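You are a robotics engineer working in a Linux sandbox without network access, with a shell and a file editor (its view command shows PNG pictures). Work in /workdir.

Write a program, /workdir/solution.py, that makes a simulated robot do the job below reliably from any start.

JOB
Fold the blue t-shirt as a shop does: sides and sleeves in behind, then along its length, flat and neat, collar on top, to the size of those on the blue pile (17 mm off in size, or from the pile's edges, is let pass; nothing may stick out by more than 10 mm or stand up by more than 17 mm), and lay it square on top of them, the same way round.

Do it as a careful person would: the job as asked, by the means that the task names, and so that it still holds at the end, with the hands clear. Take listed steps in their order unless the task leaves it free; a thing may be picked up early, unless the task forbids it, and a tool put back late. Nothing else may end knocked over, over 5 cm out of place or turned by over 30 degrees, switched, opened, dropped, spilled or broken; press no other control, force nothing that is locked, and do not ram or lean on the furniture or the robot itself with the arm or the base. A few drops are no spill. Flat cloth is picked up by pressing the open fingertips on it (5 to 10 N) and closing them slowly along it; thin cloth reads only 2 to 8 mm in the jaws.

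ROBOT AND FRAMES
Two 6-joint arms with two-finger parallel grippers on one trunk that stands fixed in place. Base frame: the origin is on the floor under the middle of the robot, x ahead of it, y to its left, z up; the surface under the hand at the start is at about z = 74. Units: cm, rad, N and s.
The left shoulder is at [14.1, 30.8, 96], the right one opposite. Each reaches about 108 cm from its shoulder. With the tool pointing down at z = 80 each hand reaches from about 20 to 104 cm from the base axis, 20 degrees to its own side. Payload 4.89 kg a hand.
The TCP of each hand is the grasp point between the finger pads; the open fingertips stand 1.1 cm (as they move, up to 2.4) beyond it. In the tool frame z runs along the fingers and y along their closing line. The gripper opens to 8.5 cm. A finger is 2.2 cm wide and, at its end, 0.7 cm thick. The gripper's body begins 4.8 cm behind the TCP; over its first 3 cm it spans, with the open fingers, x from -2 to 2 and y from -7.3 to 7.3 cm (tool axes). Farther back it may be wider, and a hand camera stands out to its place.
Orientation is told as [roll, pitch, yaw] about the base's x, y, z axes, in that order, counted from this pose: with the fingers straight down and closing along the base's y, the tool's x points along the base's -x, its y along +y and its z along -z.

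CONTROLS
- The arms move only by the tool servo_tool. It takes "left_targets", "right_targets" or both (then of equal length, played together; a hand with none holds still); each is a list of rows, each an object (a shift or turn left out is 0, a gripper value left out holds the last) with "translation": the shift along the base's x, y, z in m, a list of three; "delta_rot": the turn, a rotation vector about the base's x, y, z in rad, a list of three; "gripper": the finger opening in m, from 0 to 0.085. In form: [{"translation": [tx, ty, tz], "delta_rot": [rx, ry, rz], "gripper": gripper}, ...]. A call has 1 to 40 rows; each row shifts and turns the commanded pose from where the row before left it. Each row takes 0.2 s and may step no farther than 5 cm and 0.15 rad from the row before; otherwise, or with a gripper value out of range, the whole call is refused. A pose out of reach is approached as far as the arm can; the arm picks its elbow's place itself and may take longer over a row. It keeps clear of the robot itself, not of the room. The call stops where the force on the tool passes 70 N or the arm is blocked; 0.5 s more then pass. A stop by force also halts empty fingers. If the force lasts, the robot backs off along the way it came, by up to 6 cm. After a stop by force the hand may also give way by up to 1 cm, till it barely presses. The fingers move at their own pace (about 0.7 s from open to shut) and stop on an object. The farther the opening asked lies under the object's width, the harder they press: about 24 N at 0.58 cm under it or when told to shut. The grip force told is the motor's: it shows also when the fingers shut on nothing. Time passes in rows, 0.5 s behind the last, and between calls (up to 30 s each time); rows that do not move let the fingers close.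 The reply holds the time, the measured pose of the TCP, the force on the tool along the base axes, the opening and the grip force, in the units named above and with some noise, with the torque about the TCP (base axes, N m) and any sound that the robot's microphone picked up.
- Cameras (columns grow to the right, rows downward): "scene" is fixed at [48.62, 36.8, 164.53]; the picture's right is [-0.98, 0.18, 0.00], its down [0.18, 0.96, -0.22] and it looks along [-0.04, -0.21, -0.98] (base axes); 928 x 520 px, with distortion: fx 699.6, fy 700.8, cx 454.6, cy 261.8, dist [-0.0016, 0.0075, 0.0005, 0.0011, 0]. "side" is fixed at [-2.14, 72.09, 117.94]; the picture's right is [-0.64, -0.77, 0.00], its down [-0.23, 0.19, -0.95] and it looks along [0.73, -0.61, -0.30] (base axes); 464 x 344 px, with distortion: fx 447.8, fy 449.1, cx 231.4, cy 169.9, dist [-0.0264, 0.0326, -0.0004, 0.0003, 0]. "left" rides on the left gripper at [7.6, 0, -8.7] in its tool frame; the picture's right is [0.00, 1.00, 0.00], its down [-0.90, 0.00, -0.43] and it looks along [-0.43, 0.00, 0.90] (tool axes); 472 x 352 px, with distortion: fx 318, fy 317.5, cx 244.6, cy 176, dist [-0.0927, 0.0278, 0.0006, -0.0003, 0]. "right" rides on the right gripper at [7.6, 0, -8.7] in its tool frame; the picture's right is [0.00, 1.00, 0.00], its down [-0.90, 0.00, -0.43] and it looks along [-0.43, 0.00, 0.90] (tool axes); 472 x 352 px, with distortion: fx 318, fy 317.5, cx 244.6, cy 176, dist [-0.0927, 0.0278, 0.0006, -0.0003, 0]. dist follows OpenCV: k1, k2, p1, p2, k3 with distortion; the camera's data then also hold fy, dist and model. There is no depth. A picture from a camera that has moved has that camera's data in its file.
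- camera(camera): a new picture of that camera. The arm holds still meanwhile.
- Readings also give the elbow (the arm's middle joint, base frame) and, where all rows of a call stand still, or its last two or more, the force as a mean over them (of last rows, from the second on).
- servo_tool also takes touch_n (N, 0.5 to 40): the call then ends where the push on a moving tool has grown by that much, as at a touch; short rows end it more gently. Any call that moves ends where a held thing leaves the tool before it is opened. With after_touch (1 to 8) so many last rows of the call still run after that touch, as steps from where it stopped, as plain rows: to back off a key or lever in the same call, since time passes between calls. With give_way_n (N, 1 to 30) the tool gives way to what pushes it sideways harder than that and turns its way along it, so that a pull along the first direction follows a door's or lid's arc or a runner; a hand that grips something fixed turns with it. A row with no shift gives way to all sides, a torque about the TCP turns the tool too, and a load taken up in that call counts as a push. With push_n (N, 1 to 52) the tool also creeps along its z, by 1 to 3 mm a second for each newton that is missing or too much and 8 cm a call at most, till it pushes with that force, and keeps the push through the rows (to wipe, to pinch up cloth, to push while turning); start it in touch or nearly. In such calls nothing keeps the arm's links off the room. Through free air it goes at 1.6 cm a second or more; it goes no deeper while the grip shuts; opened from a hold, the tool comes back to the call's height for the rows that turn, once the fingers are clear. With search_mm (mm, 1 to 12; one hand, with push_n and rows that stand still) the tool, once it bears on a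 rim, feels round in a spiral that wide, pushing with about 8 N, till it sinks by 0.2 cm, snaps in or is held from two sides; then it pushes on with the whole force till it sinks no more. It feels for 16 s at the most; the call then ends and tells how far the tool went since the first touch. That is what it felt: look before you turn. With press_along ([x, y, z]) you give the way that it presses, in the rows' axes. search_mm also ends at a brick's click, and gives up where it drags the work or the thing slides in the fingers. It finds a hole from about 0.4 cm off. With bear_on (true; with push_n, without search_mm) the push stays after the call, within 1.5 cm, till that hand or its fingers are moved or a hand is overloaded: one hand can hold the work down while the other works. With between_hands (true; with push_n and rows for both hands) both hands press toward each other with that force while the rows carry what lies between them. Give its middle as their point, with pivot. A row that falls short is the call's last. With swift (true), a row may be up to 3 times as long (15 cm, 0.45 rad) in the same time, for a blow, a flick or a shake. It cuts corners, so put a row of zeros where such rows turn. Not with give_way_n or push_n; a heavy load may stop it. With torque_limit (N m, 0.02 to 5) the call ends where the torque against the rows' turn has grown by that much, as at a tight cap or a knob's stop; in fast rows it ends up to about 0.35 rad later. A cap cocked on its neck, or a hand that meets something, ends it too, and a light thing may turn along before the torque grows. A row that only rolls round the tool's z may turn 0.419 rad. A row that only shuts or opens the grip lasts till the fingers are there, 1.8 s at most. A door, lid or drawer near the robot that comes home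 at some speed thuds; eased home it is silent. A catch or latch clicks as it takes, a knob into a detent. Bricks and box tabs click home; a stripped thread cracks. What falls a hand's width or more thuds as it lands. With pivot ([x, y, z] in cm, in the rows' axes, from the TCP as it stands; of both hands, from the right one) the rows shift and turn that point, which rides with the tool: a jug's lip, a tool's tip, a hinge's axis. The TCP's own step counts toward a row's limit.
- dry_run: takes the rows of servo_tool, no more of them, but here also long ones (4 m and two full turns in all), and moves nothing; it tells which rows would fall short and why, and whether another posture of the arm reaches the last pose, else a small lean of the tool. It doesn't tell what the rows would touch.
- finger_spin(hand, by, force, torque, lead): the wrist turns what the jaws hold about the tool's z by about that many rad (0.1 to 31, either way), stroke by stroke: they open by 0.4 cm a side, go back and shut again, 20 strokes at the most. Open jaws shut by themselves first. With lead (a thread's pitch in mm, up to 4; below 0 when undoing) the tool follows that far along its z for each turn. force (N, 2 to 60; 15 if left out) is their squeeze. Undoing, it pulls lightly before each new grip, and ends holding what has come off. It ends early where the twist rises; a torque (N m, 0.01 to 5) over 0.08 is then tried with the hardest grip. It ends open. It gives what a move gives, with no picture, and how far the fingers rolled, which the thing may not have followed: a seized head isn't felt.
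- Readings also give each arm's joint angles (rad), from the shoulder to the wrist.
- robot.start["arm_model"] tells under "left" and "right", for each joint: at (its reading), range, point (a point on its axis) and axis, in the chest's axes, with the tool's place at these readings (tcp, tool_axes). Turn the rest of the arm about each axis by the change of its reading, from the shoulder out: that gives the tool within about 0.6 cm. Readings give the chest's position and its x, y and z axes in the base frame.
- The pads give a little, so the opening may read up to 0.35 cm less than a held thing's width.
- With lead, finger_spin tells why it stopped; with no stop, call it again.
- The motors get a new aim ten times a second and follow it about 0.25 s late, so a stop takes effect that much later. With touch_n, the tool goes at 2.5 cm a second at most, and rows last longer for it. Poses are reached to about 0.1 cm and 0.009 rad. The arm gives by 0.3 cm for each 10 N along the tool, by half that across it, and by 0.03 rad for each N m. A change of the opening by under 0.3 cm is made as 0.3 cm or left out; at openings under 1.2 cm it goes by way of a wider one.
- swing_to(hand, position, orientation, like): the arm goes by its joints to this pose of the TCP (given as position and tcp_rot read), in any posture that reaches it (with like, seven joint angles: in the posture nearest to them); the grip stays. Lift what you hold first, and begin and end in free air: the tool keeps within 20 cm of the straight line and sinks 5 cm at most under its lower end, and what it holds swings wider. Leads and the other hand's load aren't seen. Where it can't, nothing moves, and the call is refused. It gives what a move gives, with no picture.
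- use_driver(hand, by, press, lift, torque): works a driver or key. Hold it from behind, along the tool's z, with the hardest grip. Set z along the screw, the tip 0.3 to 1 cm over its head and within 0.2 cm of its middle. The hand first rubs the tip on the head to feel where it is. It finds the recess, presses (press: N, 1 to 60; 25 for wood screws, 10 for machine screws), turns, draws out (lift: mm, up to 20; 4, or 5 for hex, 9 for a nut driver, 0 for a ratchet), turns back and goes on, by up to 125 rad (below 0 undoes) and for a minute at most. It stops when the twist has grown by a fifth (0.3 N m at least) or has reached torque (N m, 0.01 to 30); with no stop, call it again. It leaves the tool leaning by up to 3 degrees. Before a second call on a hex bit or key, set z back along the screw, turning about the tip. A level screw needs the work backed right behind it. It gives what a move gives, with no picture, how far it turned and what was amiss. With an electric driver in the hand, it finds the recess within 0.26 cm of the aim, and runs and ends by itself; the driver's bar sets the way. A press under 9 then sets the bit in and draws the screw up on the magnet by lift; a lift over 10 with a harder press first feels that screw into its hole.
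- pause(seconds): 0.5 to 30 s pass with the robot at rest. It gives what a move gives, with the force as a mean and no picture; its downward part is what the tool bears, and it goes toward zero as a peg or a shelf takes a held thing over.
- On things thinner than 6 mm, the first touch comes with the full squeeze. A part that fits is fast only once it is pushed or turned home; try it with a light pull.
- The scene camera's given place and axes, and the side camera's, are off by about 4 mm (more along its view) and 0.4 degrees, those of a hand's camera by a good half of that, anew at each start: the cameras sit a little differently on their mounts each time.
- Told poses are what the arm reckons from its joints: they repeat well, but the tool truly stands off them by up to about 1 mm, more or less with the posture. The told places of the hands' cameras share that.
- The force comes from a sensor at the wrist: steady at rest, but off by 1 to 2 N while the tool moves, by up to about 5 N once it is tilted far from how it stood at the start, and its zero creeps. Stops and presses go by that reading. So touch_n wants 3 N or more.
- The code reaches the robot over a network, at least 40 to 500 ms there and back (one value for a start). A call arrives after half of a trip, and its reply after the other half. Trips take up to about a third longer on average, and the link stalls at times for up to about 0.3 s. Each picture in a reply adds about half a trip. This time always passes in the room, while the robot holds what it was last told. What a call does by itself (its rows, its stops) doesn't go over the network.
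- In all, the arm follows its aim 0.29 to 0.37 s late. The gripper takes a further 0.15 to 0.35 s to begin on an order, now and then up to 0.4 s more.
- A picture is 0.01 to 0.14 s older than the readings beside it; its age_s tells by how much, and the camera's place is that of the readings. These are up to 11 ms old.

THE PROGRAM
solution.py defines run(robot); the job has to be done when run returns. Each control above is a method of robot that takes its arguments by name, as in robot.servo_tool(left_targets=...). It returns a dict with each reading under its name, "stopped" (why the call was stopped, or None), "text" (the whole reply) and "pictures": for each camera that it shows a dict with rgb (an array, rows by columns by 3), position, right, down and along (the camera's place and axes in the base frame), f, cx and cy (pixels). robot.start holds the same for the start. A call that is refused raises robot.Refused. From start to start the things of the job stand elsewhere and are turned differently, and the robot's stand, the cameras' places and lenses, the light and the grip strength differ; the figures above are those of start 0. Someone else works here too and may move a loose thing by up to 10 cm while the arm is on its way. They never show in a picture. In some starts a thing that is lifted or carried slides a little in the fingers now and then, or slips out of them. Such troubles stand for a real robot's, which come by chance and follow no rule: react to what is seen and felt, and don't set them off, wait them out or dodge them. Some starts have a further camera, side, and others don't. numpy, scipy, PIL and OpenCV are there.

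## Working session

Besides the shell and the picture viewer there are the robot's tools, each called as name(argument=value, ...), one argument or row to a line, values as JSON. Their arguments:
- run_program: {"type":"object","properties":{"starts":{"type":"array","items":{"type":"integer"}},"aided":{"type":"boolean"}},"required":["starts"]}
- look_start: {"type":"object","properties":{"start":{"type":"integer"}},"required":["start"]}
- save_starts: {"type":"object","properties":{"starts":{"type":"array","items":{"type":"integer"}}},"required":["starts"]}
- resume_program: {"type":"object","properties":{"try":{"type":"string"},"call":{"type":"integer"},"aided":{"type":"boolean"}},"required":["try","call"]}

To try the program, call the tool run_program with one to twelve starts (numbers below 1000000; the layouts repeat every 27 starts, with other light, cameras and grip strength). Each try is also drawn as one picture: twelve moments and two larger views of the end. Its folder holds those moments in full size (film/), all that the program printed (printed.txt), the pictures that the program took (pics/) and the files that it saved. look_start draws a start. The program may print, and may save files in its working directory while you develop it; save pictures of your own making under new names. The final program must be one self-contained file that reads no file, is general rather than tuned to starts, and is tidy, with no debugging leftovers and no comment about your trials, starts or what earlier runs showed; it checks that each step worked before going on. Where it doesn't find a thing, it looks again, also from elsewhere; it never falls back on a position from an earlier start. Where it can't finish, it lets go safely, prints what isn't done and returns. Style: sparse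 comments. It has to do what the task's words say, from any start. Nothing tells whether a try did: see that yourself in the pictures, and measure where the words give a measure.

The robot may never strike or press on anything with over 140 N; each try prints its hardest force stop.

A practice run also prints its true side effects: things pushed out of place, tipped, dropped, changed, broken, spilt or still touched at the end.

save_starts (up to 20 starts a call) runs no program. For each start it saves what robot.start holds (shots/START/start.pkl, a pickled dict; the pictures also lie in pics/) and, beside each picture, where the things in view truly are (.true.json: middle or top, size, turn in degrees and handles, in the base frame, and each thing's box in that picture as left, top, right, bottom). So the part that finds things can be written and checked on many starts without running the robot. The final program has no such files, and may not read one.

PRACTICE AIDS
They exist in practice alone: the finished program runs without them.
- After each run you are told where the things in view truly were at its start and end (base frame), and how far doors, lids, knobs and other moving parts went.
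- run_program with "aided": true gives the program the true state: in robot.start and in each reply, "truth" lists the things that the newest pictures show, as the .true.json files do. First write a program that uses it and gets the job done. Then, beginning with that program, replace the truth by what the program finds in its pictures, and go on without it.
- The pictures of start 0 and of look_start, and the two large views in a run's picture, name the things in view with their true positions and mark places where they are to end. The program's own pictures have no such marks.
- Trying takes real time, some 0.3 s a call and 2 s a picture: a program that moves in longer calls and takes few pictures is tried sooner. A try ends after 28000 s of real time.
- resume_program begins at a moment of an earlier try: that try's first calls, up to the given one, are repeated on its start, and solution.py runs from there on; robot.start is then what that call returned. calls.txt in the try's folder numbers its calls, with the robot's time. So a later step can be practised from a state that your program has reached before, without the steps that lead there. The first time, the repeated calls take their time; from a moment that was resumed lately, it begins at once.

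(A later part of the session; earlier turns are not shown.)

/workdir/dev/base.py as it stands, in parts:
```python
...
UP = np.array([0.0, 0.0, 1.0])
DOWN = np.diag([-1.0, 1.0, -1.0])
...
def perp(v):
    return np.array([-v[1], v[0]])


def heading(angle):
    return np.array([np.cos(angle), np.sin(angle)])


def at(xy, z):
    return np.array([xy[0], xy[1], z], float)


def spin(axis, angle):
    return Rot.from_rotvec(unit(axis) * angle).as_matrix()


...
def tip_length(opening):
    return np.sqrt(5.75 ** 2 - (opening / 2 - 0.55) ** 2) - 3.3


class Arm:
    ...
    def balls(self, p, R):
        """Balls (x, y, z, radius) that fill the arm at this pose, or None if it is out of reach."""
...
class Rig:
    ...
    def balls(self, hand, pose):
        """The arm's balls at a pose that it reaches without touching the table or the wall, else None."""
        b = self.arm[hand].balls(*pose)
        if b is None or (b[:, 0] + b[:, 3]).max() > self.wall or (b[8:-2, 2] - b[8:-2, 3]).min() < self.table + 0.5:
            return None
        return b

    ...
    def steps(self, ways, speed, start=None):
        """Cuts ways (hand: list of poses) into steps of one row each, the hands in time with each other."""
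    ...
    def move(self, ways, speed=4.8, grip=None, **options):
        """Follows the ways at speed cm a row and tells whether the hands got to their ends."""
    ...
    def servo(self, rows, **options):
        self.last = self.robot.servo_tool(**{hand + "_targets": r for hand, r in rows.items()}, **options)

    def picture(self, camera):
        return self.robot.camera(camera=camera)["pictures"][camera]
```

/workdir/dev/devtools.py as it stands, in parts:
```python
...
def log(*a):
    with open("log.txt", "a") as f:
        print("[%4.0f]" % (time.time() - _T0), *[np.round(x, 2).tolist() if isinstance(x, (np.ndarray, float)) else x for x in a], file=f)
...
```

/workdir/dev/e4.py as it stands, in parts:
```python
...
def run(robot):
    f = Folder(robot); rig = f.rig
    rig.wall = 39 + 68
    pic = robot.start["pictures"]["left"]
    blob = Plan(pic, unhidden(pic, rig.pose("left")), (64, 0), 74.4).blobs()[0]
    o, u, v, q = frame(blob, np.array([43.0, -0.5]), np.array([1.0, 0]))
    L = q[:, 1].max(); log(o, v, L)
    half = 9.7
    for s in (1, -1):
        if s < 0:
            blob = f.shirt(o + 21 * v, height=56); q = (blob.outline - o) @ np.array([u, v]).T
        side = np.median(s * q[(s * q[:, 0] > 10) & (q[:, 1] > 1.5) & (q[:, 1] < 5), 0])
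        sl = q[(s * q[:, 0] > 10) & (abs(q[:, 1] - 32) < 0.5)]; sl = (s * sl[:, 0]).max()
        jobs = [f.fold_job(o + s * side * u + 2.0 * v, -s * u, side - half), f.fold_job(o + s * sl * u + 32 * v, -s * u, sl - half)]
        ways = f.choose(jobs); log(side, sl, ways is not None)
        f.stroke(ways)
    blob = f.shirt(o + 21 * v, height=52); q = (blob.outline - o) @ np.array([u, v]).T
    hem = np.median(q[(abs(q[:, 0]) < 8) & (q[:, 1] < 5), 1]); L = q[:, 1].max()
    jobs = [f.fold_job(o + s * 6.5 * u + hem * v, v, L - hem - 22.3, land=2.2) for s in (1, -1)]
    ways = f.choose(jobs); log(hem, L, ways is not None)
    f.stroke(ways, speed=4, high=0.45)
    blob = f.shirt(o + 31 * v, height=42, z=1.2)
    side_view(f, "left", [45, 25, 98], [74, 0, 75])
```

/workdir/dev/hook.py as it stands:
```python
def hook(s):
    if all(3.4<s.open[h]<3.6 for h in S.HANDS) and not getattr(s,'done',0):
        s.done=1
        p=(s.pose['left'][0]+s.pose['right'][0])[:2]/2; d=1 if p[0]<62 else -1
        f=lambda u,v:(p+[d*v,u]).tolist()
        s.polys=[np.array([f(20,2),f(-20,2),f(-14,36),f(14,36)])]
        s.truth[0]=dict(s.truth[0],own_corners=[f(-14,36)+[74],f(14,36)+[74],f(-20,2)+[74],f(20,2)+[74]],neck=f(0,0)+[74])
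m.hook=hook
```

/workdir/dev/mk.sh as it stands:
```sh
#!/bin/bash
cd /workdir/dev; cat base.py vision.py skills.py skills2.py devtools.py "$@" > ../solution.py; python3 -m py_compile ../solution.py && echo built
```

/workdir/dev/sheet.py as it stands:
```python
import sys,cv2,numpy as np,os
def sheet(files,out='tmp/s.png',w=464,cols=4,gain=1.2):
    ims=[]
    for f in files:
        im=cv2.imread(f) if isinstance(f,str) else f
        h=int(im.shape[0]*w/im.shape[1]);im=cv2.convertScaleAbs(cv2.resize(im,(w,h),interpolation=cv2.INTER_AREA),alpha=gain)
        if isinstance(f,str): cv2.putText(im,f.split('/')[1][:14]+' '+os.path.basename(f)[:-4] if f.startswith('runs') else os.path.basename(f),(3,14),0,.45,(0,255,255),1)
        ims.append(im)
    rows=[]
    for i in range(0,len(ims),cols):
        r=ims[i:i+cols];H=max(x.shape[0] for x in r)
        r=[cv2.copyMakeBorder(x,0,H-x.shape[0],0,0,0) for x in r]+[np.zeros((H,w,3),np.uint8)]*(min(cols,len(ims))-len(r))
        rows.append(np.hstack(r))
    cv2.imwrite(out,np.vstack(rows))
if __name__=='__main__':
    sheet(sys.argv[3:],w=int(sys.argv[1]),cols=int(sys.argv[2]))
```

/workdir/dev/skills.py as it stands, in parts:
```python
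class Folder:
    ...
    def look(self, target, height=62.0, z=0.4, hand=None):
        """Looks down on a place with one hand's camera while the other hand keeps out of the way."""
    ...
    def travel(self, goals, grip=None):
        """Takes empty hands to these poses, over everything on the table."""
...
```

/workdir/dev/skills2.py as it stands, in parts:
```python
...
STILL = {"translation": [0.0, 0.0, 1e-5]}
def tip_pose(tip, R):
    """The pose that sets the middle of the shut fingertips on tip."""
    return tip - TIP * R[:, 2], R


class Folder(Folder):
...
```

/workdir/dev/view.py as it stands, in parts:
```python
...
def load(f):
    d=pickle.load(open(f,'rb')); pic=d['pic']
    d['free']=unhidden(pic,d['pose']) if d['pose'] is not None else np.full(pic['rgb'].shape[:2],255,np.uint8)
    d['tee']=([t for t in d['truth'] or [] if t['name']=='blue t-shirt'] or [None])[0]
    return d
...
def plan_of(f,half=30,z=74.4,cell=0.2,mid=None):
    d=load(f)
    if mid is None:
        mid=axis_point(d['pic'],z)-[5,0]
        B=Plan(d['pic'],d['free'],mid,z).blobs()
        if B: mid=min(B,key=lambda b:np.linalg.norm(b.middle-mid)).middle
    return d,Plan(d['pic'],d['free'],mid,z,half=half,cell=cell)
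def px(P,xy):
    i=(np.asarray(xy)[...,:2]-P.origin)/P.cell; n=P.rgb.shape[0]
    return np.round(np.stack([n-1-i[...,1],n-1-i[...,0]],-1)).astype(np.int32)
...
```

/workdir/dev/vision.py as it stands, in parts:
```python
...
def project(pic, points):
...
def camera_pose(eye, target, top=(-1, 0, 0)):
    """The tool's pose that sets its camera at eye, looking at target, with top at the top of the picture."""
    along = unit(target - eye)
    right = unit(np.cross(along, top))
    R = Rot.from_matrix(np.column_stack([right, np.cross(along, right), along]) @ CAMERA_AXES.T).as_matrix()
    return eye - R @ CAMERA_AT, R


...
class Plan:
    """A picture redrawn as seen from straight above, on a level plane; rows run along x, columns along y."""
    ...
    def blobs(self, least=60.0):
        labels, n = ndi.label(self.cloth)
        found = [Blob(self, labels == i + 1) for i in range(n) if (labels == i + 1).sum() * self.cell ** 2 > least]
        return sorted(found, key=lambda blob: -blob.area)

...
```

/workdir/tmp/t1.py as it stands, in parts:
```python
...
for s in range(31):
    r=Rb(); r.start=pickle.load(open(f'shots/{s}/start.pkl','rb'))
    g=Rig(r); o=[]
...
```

```bash
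cd /workdir && ls runs/007_start4 runs/007_start4/pics && cat runs/007_start4/log.txt && python3 dev/view.py 480 3 28 runs/007_start4/p*.pkl
```

```text
runs/007_start4:
calls.txt
film
film.png
log.txt
p007.pkl
p014.pkl
p021.pkl
p023.pkl
pics
printed.txt
solution.py

runs/007_start4/pics:
033_left.json
033_left.png
043_left.json
043_left.png
053_left.json
053_left.png
063_left.json
063_left.png
065_left.json
065_left.png
[ 357] [42.4, -0.84] [1.0, 0.01] 42.65
[ 357] 15.22 20.3 True
[ 361] #1 t=67.5 n=16  ('r', [44.21, 13.72, 81.5], 3.53, [0.0, -0.2, 0.3]) ('l', [74.16, 18.94, 81.39], 3.46, [-0.3, -0.2, 0.4])
[ 367] #2 t=69.1 n=3  ('r', [44.3, 13.61, 76.56], 3.53, [0.5, -0.3, 0.4]) ('l', [74.18, 19.09, 76.72], 3.46, [-0.2, 0.1, 4.5])
[ 384] #3 t=71.4 n=7  ('r', [44.34, 12.0, 76.59], 0.26, [-0.1, 0.7, 3.1]) ('l', [74.17, 17.58, 76.88], 0.36, [0.3, 0.9, 3.8])
[ 409] #4 t=74.7 n=12  ('r', [44.33, 4.72, 77.33], 0.26, [-0.6, -0.7, 0.8]) ('l', [74.37, -0.14, 77.16], 0.36, [-1.2, 0.4, 0.6])
[ 426] #5 t=77.6 n=7  ('r', [44.37, 2.16, 82.38], 3.0, [-0.6, -0.3, 0.3]) ('l', [74.4, -2.53, 82.43], 3.04, [-1.3, -0.3, 0.1])
[ 432] #6 t=81.2 n=13  ('l', [62.49, 3.18, 119.78], 8.51, [0.2, 0.1, 0.5]) ('r', [40.03, -48.56, 112.02], 8.51, [0.1, -0.5, -0.1])
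[ 434] #7 pic left ([[42.5, -15.1, 75.5], [42.6, 5.1, 75.1], [73.7, 2.7, 76.4], [74.0, -18.9, 74.1]], [84.9, 0.1, 74.2], 0.72, 76.9)
[ 434] 15.22 20.32 True
[ 439] #8 t=85.3 n=13  ('l', [44.53, -15.28, 81.46], 3.53, [0.2, -0.6, 0.4]) ('r', [74.55, -20.04, 81.42], 3.56, [0.2, -0.6, 0.3])
[ 444] #9 t=86.8 n=3  ('l', [44.52, -15.3, 76.61], 3.53, [-0.3, -0.2, 2.1]) ('r', [74.66, -20.16, 76.67], 3.56, [-0.3, -0.3, 1.3])
[ 461] #10 t=89.2 n=7  ('l', [44.57, -13.81, 76.68], 0.26, [-0.4, -1.5, 4.7]) ('r', [74.69, -18.58, 76.68], 0.23, [0.0, -1.6, 3.0])
[ 484] #11 t=92.4 n=12  ('l', [44.43, -6.22, 77.26], 0.26, [1.9, -0.7, 1.0]) ('r', [74.31, -0.83, 77.31], 0.23, [0.0, -1.5, -0.4])
[ 505] #12 t=95.3 n=7  ('l', [44.42, -3.79, 82.37], 3.0, [1.6, -0.8, 0.5]) ('r', [74.42, 1.54, 82.38], 3.04, [0.4, -1.4, -1.2])
[ 510] #13 t=99.3 n=15  ('l', [65.03, 1.22, 115.58], 8.51, [-0.6, 0.3, 0.7]) ('r', [39.96, -48.53, 112.02], 8.51, [0.4, -0.6, -0.1])
[ 512] #14 pic left ([[42.5, -5.3, 75.9], [42.6, 4.8, 75.1], [73.8, 4.0, 76.4], [73.4, -2.3, 75.5]], [84.8, 0.2, 74.2], 0.55, 77.2)
[ 512] -0.38 42.65 True
[ 517] #15 t=103.8 n=15  ('l', [42.65, 7.0, 81.64], 3.46, [2.6, -0.4, 1.1]) ('r', [42.81, -8.73, 81.68], 3.53, [-0.8, -0.7, 1.7])
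[ 523] #16 t=105.3 n=3  ('l', [42.69, 7.18, 76.92], 3.46, [1.9, -0.5, 2.2]) ('r', [42.91, -8.82, 77.01], 3.53, [-0.8, -0.8, 1.9])
[ 541] #17 t=107.6 n=7  ('l', [44.28, 7.17, 76.97], 0.26, [1.4, 0.1, 4.2]) ('r', [44.41, -8.84, 76.93], 0.23, [-1.4, -0.7, 1.6])
[ 582] #18 t=112.0 n=17  ('l', [81.86, 7.52, 78.44], 0.23, [0.8, 0.0, 1.4]) ('r', [82.05, -8.28, 78.47], 0.23, [-0.7, -1.6, 2.0])
[ 605] #19 t=114.7 n=7  ('l', [84.31, 7.56, 83.54], 2.97, [0.9, 0.4, 1.2]) ('r', [84.52, -8.36, 83.59], 3.04, [-1.1, -1.6, 1.6])
[ 611] #20 t=118.6 n=15  ('l', [73.77, 2.04, 105.93], 8.51, [-0.1, 0.2, -0.2]) ('r', [39.96, -48.45, 112.0], 8.51, [0.2, -0.8, 0.0])
[ 613] #21 pic left ([[83.4, -3.8, 75.6], [82.3, 5.0, 76.0], [73.9, 4.3, 75.6], [73.4, -2.0, 75.5]], [84.7, 0.2, 74.2], 0.28, 77.9)
[ 618] #22 t=123.7 n=19  ('l', [51.85, 19.26, 90.24], 8.51, [3.3, -1.5, 1.6]) left hand out of reach, approached as far as the arm can: row 19 (row 19: joint 4 at its end (1 is at the shoulder); short by 1.2 cm and 0.087 rad)
[ 619] #23 pic left ([[83.4, -3.8, 75.6], [82.3, 5.0, 76.0], [73.9, 4.3, 75.6], [73.4, -2.0, 75.5]], [84.7, 0.2, 74.2], 0.28, 77.9)
```

View /workdir/runs/007_start4/film.png

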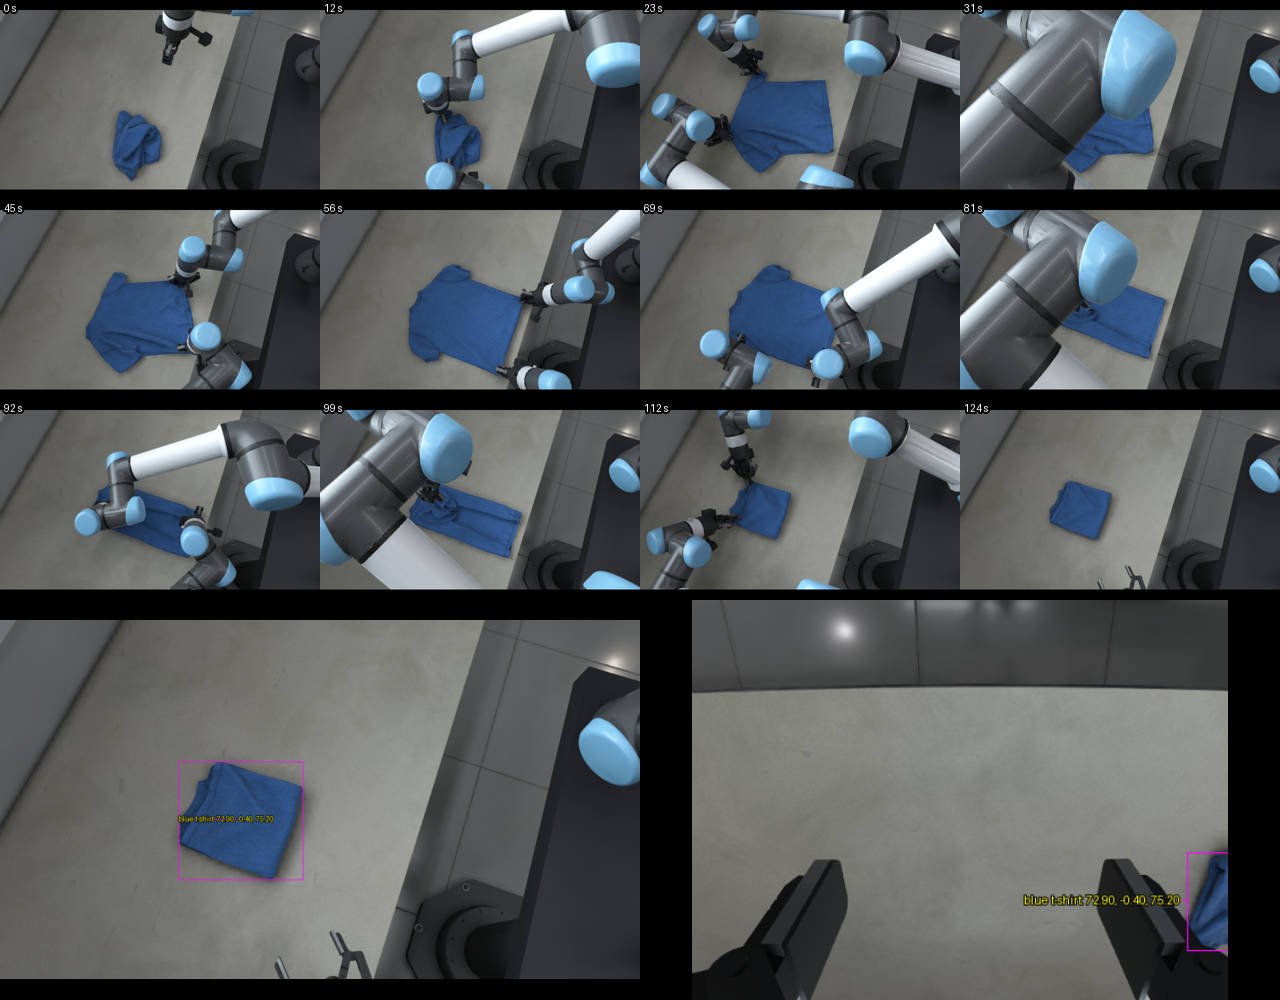

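```bash
cd /workdir && python3 dev/view.py 520 3 25 runs/007_start4/p007.pkl runs/007_start4/p014.pkl runs/007_start4/p021.pkl && python3 - <<'E'
import pickle
d=pickle.load(open('/workdir/runs/007_start4/p021.pkl','rb'))
for t in d['truth']: print(t)
E
```

```text
{'name': 'blue t-shirt', 'centre': [72.9, -0.4, 75.2], 'corners': [[63.5, 9.3, 75.7], [64.2, -10.0, 76.6], [83.7, -8.3, 75.3], [83.0, 9.1, 74.8]], 'top_z': 77.9, 'own_corners': [[83.4, -3.8, 75.6], [82.3, 5.0, 76.0], [73.9, 4.3, 75.6], [73.4, -2.0, 75.5]], 'lies_open': 0.28, 'neck': [84.7, 0.2, 74.2]}
```

View /workdir/tmp/s.png

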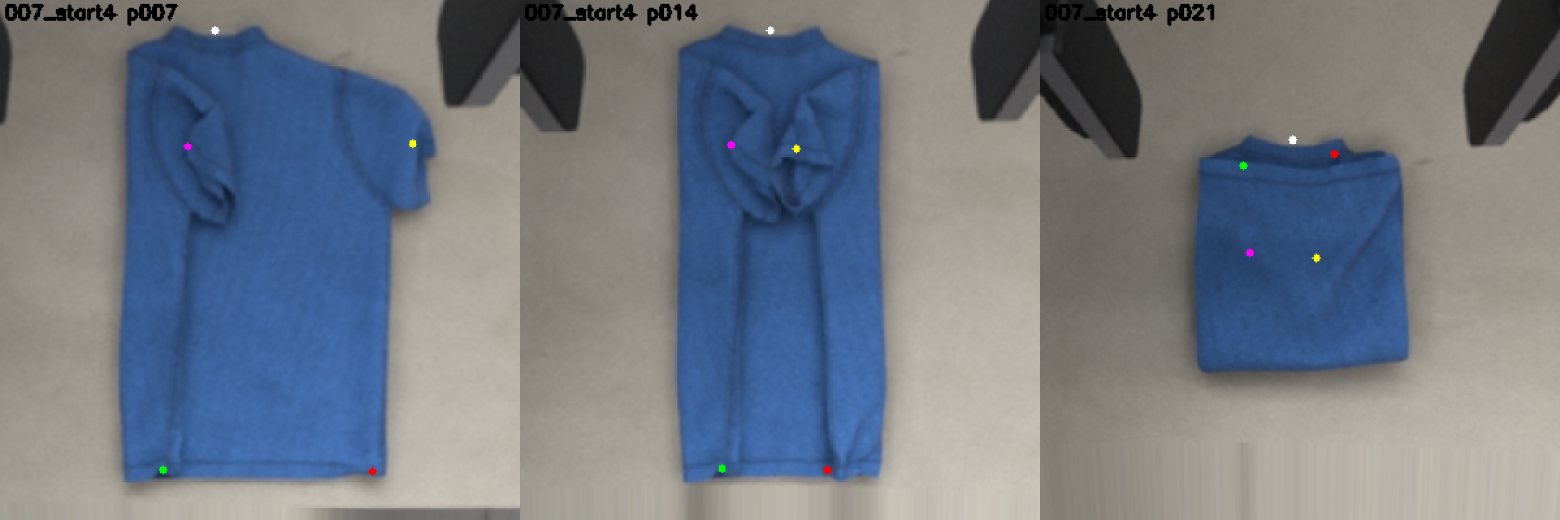

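```bash
cd /workdir
cat runs/007_start4/calls.txt | tail -25; cat shots/4/pics/*left.true.json | head -c 1500; echo; ls shots/4/pics; python3 - <<'E'
import sys; sys.path.insert(0,'dev')
from view import *
for f,z in (('p014',75.0),('p021',75.0),('p021',75.6)):
    d,P=plan_of(f'runs/007_start4/{f}.pkl',25,z,0.1)
    b=P.blobs()[0]; q=b.outline
    print(f,z,d['pic']['position'])
    for x in (45,55,65,70,75,80,82): 
        s=q[abs(q[:,0]-x)<0.2]
        if len(s): print(' x',x,s[:,1].min().round(1),s[:,1].max().round(1))
    for y in (-8,-6,-4,0,4,6,8): 
        s=q[abs(q[:,1]-y)<0.2]; print(' y',y,s[:,0].min().round(1),s[:,0].max().round(1))
E
```

```text
21 62.9 s servo_tool
22 63.1 s camera
23 67.5 s servo_tool
24 69.1 s servo_tool
25 71.4 s servo_tool
26 74.7 s servo_tool
27 77.6 s servo_tool
28 81.2 s servo_tool
29 81.5 s camera
30 85.3 s servo_tool
31 86.8 s servo_tool
32 89.2 s servo_tool
33 92.4 s servo_tool
34 95.3 s servo_tool
35 99.3 s servo_tool
36 99.5 s camera
37 103.8 s servo_tool
38 105.3 s servo_tool
39 107.6 s servo_tool
40 112.0 s servo_tool
41 114.7 s servo_tool
42 118.6 s servo_tool
43 118.8 s camera
44 123.7 s servo_tool
45 123.9 s camera
{"time_s": 0.0, "things": [{"name": "blue t-shirt", "centre": [63.6, 10.2, 76.6], "corners": [[52.3, 13.6, 74.5], [57.4, 2.2, 77.1], [73.7, 1.2, 74.7], [66.8, 21.2, 74.8]], "top_z": 81.3, "own_corners": [[65.3, 9.6, 74.1], [61.8, 15.3, 74.1], [59.6, 18.8, 74.5], [70.3, 3.0, 74.1]], "lies_open": 0.24, "neck": [63.3, 21.7, 74.1], "box": [-5, 91, 133, 247]}, {"name": "folded blue t-shirt", "centre": [68.2, 47.5, 79.2], "size": [18.9, 22.9, 2.1], "yaw": -92.0, "tilt": 0, "foot_top_z": [78.2, 80.2], "box": [243, 140, 399, 289]}, {"name": "folded blue t-shirt", "centre": [68.5, 46.8, 77.1], "size": [18.9, 22.9, 2.1],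 "yaw": -91.0, "tilt": 0, "foot_top_z": [75.8, 78.3], "box": [239, 133, 383, 267]}, {"name": "folded blue t-shirt", "centre": [69.1, 47.2, 75.0], "size": [18.9, 22.9, 2.1], "yaw": -93.0, "tilt": 0, "foot_top_z": [73.8, 76.2], "box": [257, 132, 339, 136]}]}
000_left.json
000_left.png
000_left.true.json
000_right.json
000_right.png
000_right.true.json
000_scene.json
000_scene.png
000_scene.true.json
000_side.json
000_side.png
000_side.true.json
p014 75.0 [ 60.09   1.54 126.04]
 x 45 -10.3 8.5
 x 55 -10.6 8.9
 x 65 -10.2 8.7
 x 70 -10.0 8.7
 x 75 -10.1 8.8
 x 80 -10.1 8.7
 x 82 -8.6 8.7
 y -8 42.3 82.0
 y -6 41.9 82.9
 y -4 42.1 84.5
 y 0 42.2 83.8
 y 4 42.2 84.7
 y 6 42.0 83.7
 y 8 41.7 83.0
p021 75.0 [ 68.19   2.74 116.05]
 x 65 -10.7 9.2
 x 70 -10.4 9.4
 x 75 -10.1 9.4
 x 80 -10.0 9.0
 x 82 -9.8 9.0
 y -8 63.5 83.3
 y -6 63.2 83.2
 y -4 62.9 84.4
 y 0 62.7 83.8
 y 4 62.7 84.7
 y 6 62.7 83.7
 y 8 62.6 82.9
p021 75.6 [ 68.19   2.74 116.05]
 x 65 -10.4 9.2
 x 70 -10.1 9.3
 x 75 -9.9 9.3
 x 80 -9.8 9.0
 x 82 -9.5 8.9
 y -8 63.5 83.0
 y -6 63.2 82.9
 y -4 63.0 84.1
 y 0 62.8 83.5
 y 4 62.8 84.4
 y 6 62.7 83.4
 y 8 62.6 82.6
```

```bash
cd /workdir && python3 - <<'E'
import sys,json,glob,pickle; sys.path.insert(0,'dev')
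from view import *
ims=[]
for s in range(31):
    st=pickle.load(open(f'shots/{s}/start.pkl','rb'))
    for cam in ('left','scene','side'):
        if cam not in st['pictures']: continue
        T=json.load(open(glob.glob(f'shots/{s}/pics/*{cam}.true.json')[0]))
        T=T if isinstance(T,list) else T.get('things',T)
        piles=[t for t in T if t['name'].startswith('folded')]
        if len(piles)<3: continue
        t=max(piles,key=lambda t:t['centre'][2]); pic=st['pictures'][cam]
        c=np.array(t['centre'])
        uv=project(pic,c+np.array([[14,14,1],[-14,14,1],[14,-14,1],[-14,-14,1]]))
        h,w=pic['rgb'].shape[:2]
        if (uv>0).all() and (uv<[w,h]).all() and cam!='side':
            print(s,cam,t)
            P=Plan(pic,np.full((h,w),255,np.uint8),c,80.0,half=16,cell=0.08)
            v=np.ascontiguousarray(P.rgb[::-1,::-1,::-1])
            yaw=np.radians([t[k] for k in t if 'turn' in k or 'yaw' in k][0]); a=heading(yaw); b=perp(a)
            box=np.array([c[:2]+i*9.45*a+j*11.45*b for i,j in((1,1),(1,-1),(-1,-1),(-1,1))])
            cv2.polylines(v,[px(P,box)],True,(0,255,255),1); cv2.putText(v,f'{s} {cam}',(3,14),0,.5,(0,0,0),2); ims.append(v)
sheet(ims[:8],w=400,cols=4,gain=1.2)
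E
```

```text
4 left {'name': 'folded blue t-shirt', 'centre': [68.2, 47.5, 79.2], 'size': [18.9, 22.9, 2.1], 'yaw': -92.0, 'tilt': 0, 'foot_top_z': [78.2, 80.2], 'box': [243, 140, 399, 289]}
6 scene {'name': 'folded blue t-shirt', 'centre': [59.5, 34.8, 79.2], 'size': [18.9, 22.9, 2.1], 'yaw': -108.0, 'tilt': 0, 'foot_top_z': [78.2, 80.2], 'box': [156, 102, 270, 270]}
8 scene {'name': 'folded blue t-shirt', 'centre': [49.3, 78.3, 79.2], 'size': [18.9, 22.9, 2.1], 'yaw': -90.0, 'tilt': 0, 'foot_top_z': [78.2, 80.2], 'box': [567, 130, 738, 271]}
10 left {'name': 'folded blue t-shirt', 'centre': [63.0, 74.4, 79.2], 'size': [18.9, 22.9, 2.1], 'yaw': -89.0, 'tilt': 0, 'foot_top_z': [78.2, 80.2], 'box': [268, 185, 404, 310]}
12 left {'name': 'folded blue t-shirt', 'centre': [58.5, 65.7, 79.2], 'size': [18.9, 22.9, 2.1], 'yaw': -112.0, 'tilt': 0, 'foot_top_z': [78.2, 80.2], 'box': [211, 27, 418, 234]}
12 scene {'name': 'folded blue t-shirt', 'centre': [58.5, 65.7, 79.2], 'size': [18.9, 22.9, 2.1], 'yaw': -112.0, 'tilt': 0, 'foot_top_z': [78.2, 80.2], 'box': [179, 66, 344, 203]}
18 left {'name': 'folded blue t-shirt', 'centre': [58.6, 72.9, 79.2], 'size': [18.9, 22.9, 2.1], 'yaw': -99.0, 'tilt': 0, 'foot_top_z': [78.2, 80.2], 'box': [230, 114, 411, 284]}
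23 left {'name': 'folded blue t-shirt', 'centre': [63.5, 55.6, 79.2], 'size': [18.9, 22.9, 2.1], 'yaw': -61.0, 'tilt': 0, 'foot_top_z': [78.2, 80.2], 'box': [259, 105, 423, 265]}
25 scene {'name': 'folded blue t-shirt', 'centre': [49.4, 72.5, 79.2], 'size': [18.9, 22.9, 2.1], 'yaw': -116.0, 'tilt': 0, 'foot_top_z': [78.2, 80.2], 'box': [622, 280, 822, 489]}
29 left {'name': 'folded blue t-shirt', 'centre': [90.9, 39.9, 79.2], 'size': [18.9, 22.9, 2.1], 'yaw': -84.0, 'tilt': 0, 'foot_top_z': [78.2, 80.2], 'box': [217, 176, 363, 316]}
30 left {'name': 'folded blue t-shirt', 'centre': [57.1, 66.0, 79.2], 'size': [18.9, 22.9, 2.1], 'yaw': -115.0, 'tilt': 0, 'foot_top_z': [78.2, 80.2], 'box': [221, 114, 401, 276]}
30 scene {'name': 'folded blue t-shirt', 'centre': [57.1, 66.0, 79.2], 'size': [18.9, 22.9, 2.1], 'yaw': -115.0, 'tilt': 0, 'foot_top_z': [78.2, 80.2], 'box': [671, 226, 831, 405]}
```

View /workdir/tmp/s.png

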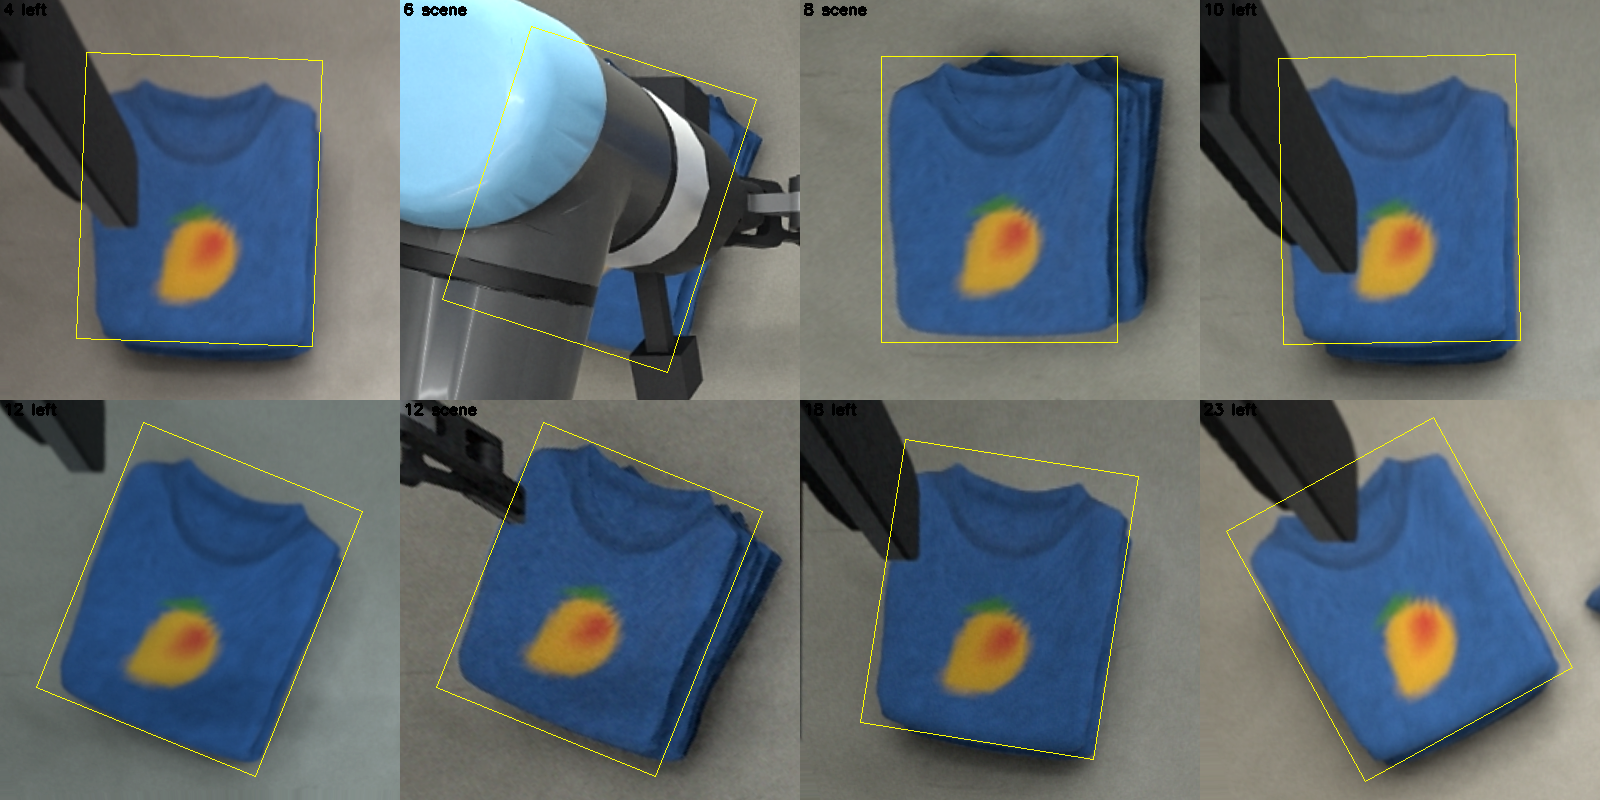

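```bash
cd /workdir
cat tmp/t2.py; cat dev/mock.py
cat > dev/e5.py <<'E'

def watch(f, hand, eye, target, go=True):
    rig = f.rig
    eye, target = np.array(eye, float), np.array(target, float)
    for top in ((0, 0, 1), (1, 0, 1), (-1, 0, 1), (0, 1, 1), (0, -1, 1), (1, 0, 0), (-1, 0, 0), (0, 1, 0), (0, -1, 0), (0, 0, -1)):
        pose = camera_pose(eye, target, top)
        way = rig.steps({hand: [pose]}, 4.8)[hand]
        if all(rig.balls(hand, q) is not None for q in way):
            log("top", top)
            rig.move({hand: [pose]})
            return True
    log("no view")


def leaning(v, tilt, side):
    """Closing along v, camera to that side of it, the fingers leant toward v."""
    return spin(np.cross(at(v, 0), UP), tilt) @ spin(UP, np.arctan2(v[1], v[0]) + side * np.pi / 2) @ DOWN


def run(robot):
    f = Folder(robot); rig = f.rig
    rig.wall = 39 + 68
    c, v = np.array([62.9, -0.5]), heading(0.02)
    pc, pv = np.array([68.2, 47.5]), heading(np.radians(-2))
    top = 80.2
    watch(f, "right", [62, -32, 92], [66, 0, 76]); rig.picture("right")
    tilt, w, side = 0.85, 6.5, 1
    R = leaning(v, tilt, side); a = R[:, 2]; n = at(v * np.cos(tilt), np.sin(tilt))
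    def low(x, w, z=0.15):
        return at(c + x * v, f.table + z + 0.7 * np.sin(tilt)) - a * tip_length(w) + n * w / 2, R
    f.travel({"left": low(-2, w, 5)}, grip=w)
    rig.move({"left": [low(-2, w, 1), low(-1.8, w), low(0.3, w)]}, speed=2)
    rig.picture("right")
    ws = np.linspace(w, 0.6, 8); xs = np.linspace(0.3, 2.0, 8)
    P = [low(x, k)[0] for x, k in zip(xs, ws)]
    rows = [dict(STILL, gripper=ws[1] / 100)] + [{"translation": ((q - p) / 100).tolist(), "gripper": k / 100} for p, q, k in zip(P, P[1:], list(ws[2:]) + [0])] + [STILL]
    rig.servo({"left": rows})
    rig.picture("right")
    L = 21.0
    hang = top + L + 2
    V0, V1 = leaning(v, 0, side), leaning(pv, 0, -side)
    rig.move({"left": [tip_pose(at(c + 3 * v, f.table + 6), leaning(v, 0.7, side)), tip_pose(at(c + 11 * v, f.table + 17), leaning(v, 0.25, side)), tip_pose(at(c + 14 * v, hang), V0)]}, speed=4)
    watch(f, "right", [55, -25, 100], [72, 20, 88]); rig.picture("right")
    near = pc - 11.2 * pv
    end = near + 1.8 * pv
    begin = end + (L + 3) * pv
    rig.move({"left": [tip_pose(at((c + 14 * v + begin) / 2, hang), DOWN), tip_pose(at(begin, hang), V1)]})
    rig.picture("right"); rig.picture("side")
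    rig.move({"left": [tip_pose(at(begin, top + L - 2), V1), tip_pose(at(end + 12 * pv, top + 10), leaning(pv, 0.5, -side))]}, speed=3)
    rig.picture("side")
    E = leaning(pv, 1.0, -side)
    rig.move({"left": [tip_pose(at(end + 3 * pv, top + 2.5), leaning(pv, 0.9, -side)), tip_pose(at(end, top + 1.6), E)]}, speed=2.5)
    rig.picture("side")
    p, _ = rig.pose("left"); n = at(pv * np.cos(1.0), np.sin(1.0))
    rig.move({"left": [(p + 0.3 * n, E), (p + 0.7 * n, E), (p + 1.1 * n, E), (p + 1.5 * n, E), (p + 1.6 * n, E), (p + 1.6 * n - at(6 * pv, 0), E), (p + at(-7 * pv, 9), E)]}, speed=2, grip=4.5)
    rig.picture("side")
    f.look(pc, height=42, z=7.5)
E
dev/mk.sh e5.py
```

```text
import sys,pickle; sys.path.insert(0,'dev')
from mock import *
m=Mock(4); d=pickle.load(open('runs/006_start4/p022.pkl','rb'))
m.pose={'left':d['pose'],'right':(np.array([40,-48,112.]),S.DOWN)}
b=S.Plan(d['pic'],S.unhidden(d['pic'],d['pose']),(64,0),74.4).blobs()[0]; m.polys=[b.outline[::8]]
m.start=m.reply(); m.start['pictures']={'left':d['pic']}
os.chdir('tmp/mock'); open('log.txt','w'); S.run(m); print(m.t,m.minclear,m.warn)
import pickle,json,glob,sys,os,numpy as np,cv2
from scipy.spatial.transform import Rotation as Rot
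sys.path.insert(0,'/workdir')
import solution as S
EDGE={0:29,1:39,2:54,3:24,4:39,5:34,6:34,7:29,8:29,9:19,10:29,11:34,12:24,13:49,14:19,15:24,16:19,17:34,18:39,19:34,20:34,21:34,22:29,23:39,24:34,25:24,26:44}
class Mock:
    class Refused(Exception): pass
    def __init__(s,n,verbose=True):
        s.n=n; s.start=pickle.load(open(f'/workdir/shots/{n}/start.pkl','rb'))
        T={}
        for f in glob.glob(f'/workdir/shots/{n}/pics/*.true.json'):
            for t in json.load(open(f))['things']: T[(t['name'],tuple(t['centre']))]=t
        s.truth=list(T.values()); s.start['truth']=s.truth; s.r=dict(s.start); s.rig=S.Rig(s); s.t=0; s.warn=[]
        s.pose={h:s.rig.pose(h) for h in S.HANDS}; s.open={h:8.5 for h in S.HANDS}
        t=[t for t in s.truth if t['name']=='blue t-shirt'][0]; c=np.array(t['centre'][:2])
        a=np.array(t['own_corners'][3][:2]); b=np.array(t['neck'][:2])
        s.polys=[np.array([a,np.array(t['corners'][1][:2]),np.array(t['corners'][0][:2]),b])]
        s.prints=[]; s.hook=None; s.calls=0; s.minclear=99
    def reply(s):
        r=dict(s.r); r['stopped']=None; r['text']=''; r['time']=s.t; r['pictures']={}; r['truth']=s.truth
        for h in S.HANDS:
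            r[h+'_position']=np.round(s.pose[h][0],2).tolist(); r[h+'_tcp_rot']=Rot.from_matrix(s.pose[h][1]@S.DOWN).as_euler('xyz').tolist(); r[h+'_opening']=max(s.open[h],0.5)
        return r
    def servo_tool(s,left_targets=None,right_targets=None,**o):
        s.calls+=1
        rows={h:t for h,t in zip(S.HANDS,(left_targets,right_targets)) if t}
        n=len(next(iter(rows.values()))); assert 1<=n<=40 and all(len(x)==n for x in rows.values())
        if 'touch_n' in o and len(rows)==2: n=min(n,5)
        k=3 if o.get('swift') else 1; bad=False
        for i in range(n):
            for h,t in rows.items():
                d=np.array(t[i].get('translation',[0,0,0]))*100; w=np.array(t[i].get('delta_rot',[0,0,0]),float)
                assert np.linalg.norm(d)<=5*k and np.linalg.norm(w)<=.15*k,(d,w)
                if 'gripper' in t[i]: assert 0<=t[i]['gripper']<=0.085; s.open[h]=t[i]['gripper']*100
                s.pose[h]=(s.pose[h][0]+d,Rot.from_rotvec(w).as_matrix()@s.pose[h][1])
            c=s.rig.clearance(s.pose)
            if c>-50: s.minclear=min(s.minclear,c)
            if c<0 and not bad:
                bad=True; s.warn.append((s.calls,i,round(float(c),1),[(h[0],np.round(s.pose[h][0]).tolist(),np.round(s.pose[h][1][:,2],2).tolist()) for h in S.HANDS if c>-50 or s.rig.arm[h].balls(*s.pose[h]) is None]))
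            s.t+=.2
            if 'touch_n' in o and len(rows)==1 and all(s.pose[h][0][2]-S.tip_length(s.open[h])<74 for h in rows): 
                r=s.reply(); r['stopped']='touch'; return r
        s.t+=.8
        if s.hook: s.hook(s)
        return s.reply()
    def camera(s,camera):
        s.calls+=1
        pic=dict(s.start['pictures'][camera])
        if camera in S.HANDS:
            p,R=s.pose[camera]; A=R@S.CAMERA_AXES; pic.update(position=p+R@S.CAMERA_AT,right=A[:,0],down=A[:,1],along=A[:,2])
        im=np.full(pic['rgb'].shape,60,np.uint8)
        def fill(P,z,col):
            P=np.vstack([np.linspace(a,b,12) for a,b in zip(P,np.roll(P,-1,0))]); uv=S.project(pic,np.c_[P,np.full(len(P),z)])
            uv=uv[uv[:,0]>-9000]
            if len(uv): cv2.fillPoly(im,[(uv*16).astype(np.int32)],col,cv2.LINE_AA,4)
        e=EDGE[s.n%27]
        for y in range(-150,130,10):
            for x in range(0,80,10): fill(np.array([[e+x,y],[e+x+10.3,y],[e+x+10.3,y+10.3],[e+x,y+10.3]],float),74,(150,148,135))
        for P in s.polys: fill(P,74.5,(45,85,150))
        for P in s.prints: fill(P,74.5,(230,170,40))
        pile=[t for t in s.truth if t['name']!='blue t-shirt']
        if pile:
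            t=max(pile,key=lambda t:t['centre'][2]); a=np.radians(t['yaw']); u=np.array([np.cos(a),np.sin(a)]); v=S.perp(u); c=np.array(t['centre'][:2])
            fill(np.array([c+i*9.45*u+j*11.45*v for i,j in ((1,1),(1,-1),(-1,-1),(-1,1))]),80,(45,85,150))
            fill(np.array([c-3*v+3.2*S.heading(a) for a in np.arange(0,6.28,.5)]),80,(230,170,40))
        pic['rgb']=im; r=s.reply(); r['pictures']={camera:pic}; return r
if __name__=='__main__':
    os.makedirs('/workdir/tmp/mock',exist_ok=True); os.chdir('/workdir/tmp/mock')
    for n in map(int,sys.argv[1:]):
        m=Mock(n)
        if os.path.exists('/workdir/dev/hook.py'): exec(open('/workdir/dev/hook.py').read())
        try: S.run(m)
        except Exception as e:
            import traceback; traceback.print_exc(limit=-2)
        print(n,'t=%.0f'%m.t,'clear %.1f'%m.minclear,*m.warn)
built
```

```bash
cd /workdir && python3 tmp/t2.py && cut -c1-170 tmp/mock/log.txt
```

```text
Traceback (most recent call last):
  File "/workdir/tmp/t2.py", line 7, in <module>
    os.chdir('tmp/mock'); open('log.txt','w'); S.run(m); print(m.t,m.minclear,m.warn)
                                               ~~~~~^^^
  File "/workdir/solution.py", line 569, in run
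    watch(f, "right", [62, -32, 92], [66, 0, 76]); rig.picture("right")
                                                   ~~~~~~~~~~~^^^^^^^^^
  File "/workdir/solution.py", line 526, in _picture
    r = self.robot.camera(camera=camera)
  File "/workdir/dev/mock.py", line 48, in camera
    pic=dict(s.start['pictures'][camera])
             ~~~~~~~~~~~~~~~~~~~^^^^^^^^
KeyError: 'right'
```

```bash
cd /workdir && sed -i "s/pic=dict(s.start\['pictures'\]\[camera\])/pic=dict(s.pics[camera])/; s/s.prints=\[\]; s.hook=None/s.pics=dict(s.start['pictures']); s.prints=[]; s.hook=None/" dev/mock.py && python3 tmp/t2.py && cut -c1-170 tmp/mock/log.txt
```

```text
35.59999999999998 12.242368891005063 [(18, 7, -100.0, [('l', [53.0, 48.0, 84.0], [0.84, -0.03, -0.54])]), (20, 0, -100.0, [('l', [51.0, 48.0, 93.0], [0.8, 0.04, -0.6])])]
[   0] top (-1, 0, 1)
[   0] #1 t=3.0 n=11  ('r', [65.48, -23.29, 85.26], 8.5, [0.0, 0.0, 0.0]) 
[   0] #2 pic right ([[65.3, 9.6, 74.1], [61.8, 15.3, 74.1], [59.6, 18.8, 74.5], [70.3, 3.0, 74.1]], [63.3, 21.7, 74.1], 0.24, 81.3)
[   0] #3 t=6.8 n=15  ('l', [61.71, -0.52, 83.14], 6.5, [0.0, 0.0, 0.0]) 
[   0] #4 t=8.6 n=5  ('l', [64.01, -0.48, 78.29], 6.5, [0.0, 0.0, 0.0]) 
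[   0] #5 pic right ([[65.3, 9.6, 74.1], [61.8, 15.3, 74.1], [59.6, 18.8, 74.5], [70.3, 3.0, 74.1]], [63.3, 21.7, 74.1], 0.24, 81.3)
[   0] #6 t=11.2 n=9  ('l', [63.26, -0.5, 76.52], 0.5, [0.0, 0.0, 0.0]) 
[   0] #7 pic right ([[65.3, 9.6, 74.1], [61.8, 15.3, 74.1], [59.6, 18.8, 74.5], [70.3, 3.0, 74.1]], [63.3, 21.7, 74.1], 0.24, 81.3)
[   0] #8 t=14.0 n=10  ('l', [76.9, -0.22, 105.62], 0.5, [0.0, 0.0, 0.0]) 
[   0] top (0, 0, -1)
[   0] #9 t=18.0 n=16  ('r', [59.08, -14.2, 100.32], 8.5, [0.0, 0.0, 0.0]) 
[   0] #10 pic right ([[65.3, 9.6, 74.1], [61.8, 15.3, 74.1], [59.6, 18.8, 74.5], [70.3, 3.0, 74.1]], [63.3, 21.7, 74.1], 0.24, 81.3)
[   0] #11 t=23.6 n=24  ('l', [82.79, 46.99, 105.62], 0.5, [0.0, 0.0, 0.0]) 
[   0] #12 pic right ([[65.3, 9.6, 74.1], [61.8, 15.3, 74.1], [59.6, 18.8, 74.5], [70.3, 3.0, 74.1]], [63.3, 21.7, 74.1], 0.24, 81.3)
[   0] #13 pic side ([[65.3, 9.6, 74.1], [61.8, 15.3, 74.1], [59.6, 18.8, 74.5], [70.3, 3.0, 74.1]], [63.3, 21.7, 74.1], 0.24, 81.3)
[   0] #14 t=26.0 n=8  ('l', [69.64, 47.45, 92.32], 0.5, [0.0, 0.0, 0.0]) 
[   0] #15 pic side ([[65.3, 9.6, 74.1], [61.8, 15.3, 74.1], [59.6, 18.8, 74.5], [70.3, 3.0, 74.1]], [63.3, 21.7, 74.1], 0.24, 81.3)
[   1] #16 t=28.4 n=8  ('l', [56.77, 47.9, 83.11], 0.5, [0.0, 0.0, 0.0]) 
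[   1] #17 pic side ([[65.3, 9.6, 74.1], [61.8, 15.3, 74.1], [59.6, 18.8, 74.5], [70.3, 3.0, 74.1]], [63.3, 21.7, 74.1], 0.24, 81.3)
[   1] #18 t=31.8 n=13  ('l', [49.77, 48.15, 92.11], 4.5, [0.0, 0.0, 0.0]) 
[   1] #19 pic side ([[65.3, 9.6, 74.1], [61.8, 15.3, 74.1], [59.6, 18.8, 74.5], [70.3, 3.0, 74.1]], [63.3, 21.7, 74.1], 0.24, 81.3)
[   1] #20 t=35.6 n=15  ('l', [72.4, 47.5, 105.24], 8.5, [0.0, 0.0, 0.0]) ('r', [40.0, -42.0, 112.0], 8.5, [0.0, 0.0, 0.0]) 
[   1] #21 pic left ([[65.3, 9.6, 74.1], [61.8, 15.3, 74.1], [59.6, 18.8, 74.5], [70.3, 3.0, 74.1]], [63.3, 21.7, 74.1], 0.24, 81.3)
```

```bash
cd /workdir && sed -i 's/E = leaning(pv, 1.0, -side)/E = leaning(pv, 0.85, -side)/; s/leaning(pv, 0.9, -side)/leaning(pv, 0.8, -side)/; s/n = at(pv \* np.cos(1.0), np.sin(1.0))/n = at(pv * np.cos(0.85), np.sin(0.85))/; s/at(6 \* pv, 0), E), (p + at(-7 \* pv, 9), E)/at(4.5 * pv, 0), E), (p + at(-4 * pv, 9), leaning(pv, 0.6, -side))/' dev/e5.py && dev/mk.sh e5.py && python3 tmp/t2.py
```

```text
built
34.79999999999997 12.242368891005063 [(18, 7, -100.0, [('l', [54.0, 48.0, 85.0], [0.75, -0.03, -0.66])])]
```

resume_program(
  try="007_start4",
  call=43,
  aided=true,
)

```text
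start 4: the program ran to its end; ended at 159 s after 21 calls; force stops 0; side effects: none; picture: runs/008_start4/film.png
truly, at the start (base frame, cm): blue t-shirt middle [63.6, 10.2, 76.6], its own corners (two of the hem, then the upper outer ends) [[65.3, 9.6, 74.1], [61.8, 15.3, 74.1], [59.6, 18.8, 74.5], [70.3, 3.0, 74.1]], the middle of its top edge [63.3, 21.7, 74.1], 24% lying open; folded blue t-shirt middle [68.2, 47.5, 79.2], turned -92.0 degrees; folded blue t-shirt middle [68.5, 46.8, 77.1], turned -91.0 degrees; folded blue t-shirt middle [69.1, 47.2, 75.0], turned -93.0 degrees
truly, at the end (base frame, cm): blue t-shirt middle [70.4, 47.6, 82.0], its own corners (two of the hem, then the upper outer ends) [[80.0, 52.5, 79.9], [72.4, 46.2, 80.4], [73.9, 41.0, 80.9], [80.2, 56.2, 76.5]], the middle of its top edge [80.0, 47.1, 80.1], 26% lying open; folded blue t-shirt middle [68.2, 47.5, 79.2], turned -92.0 degrees; folded blue t-shirt middle [68.5, 46.8, 77.1], turned -91.0 degrees; folded blue t-shirt middle [69.1, 47.2, 75.0], turned -93.0 degrees
```

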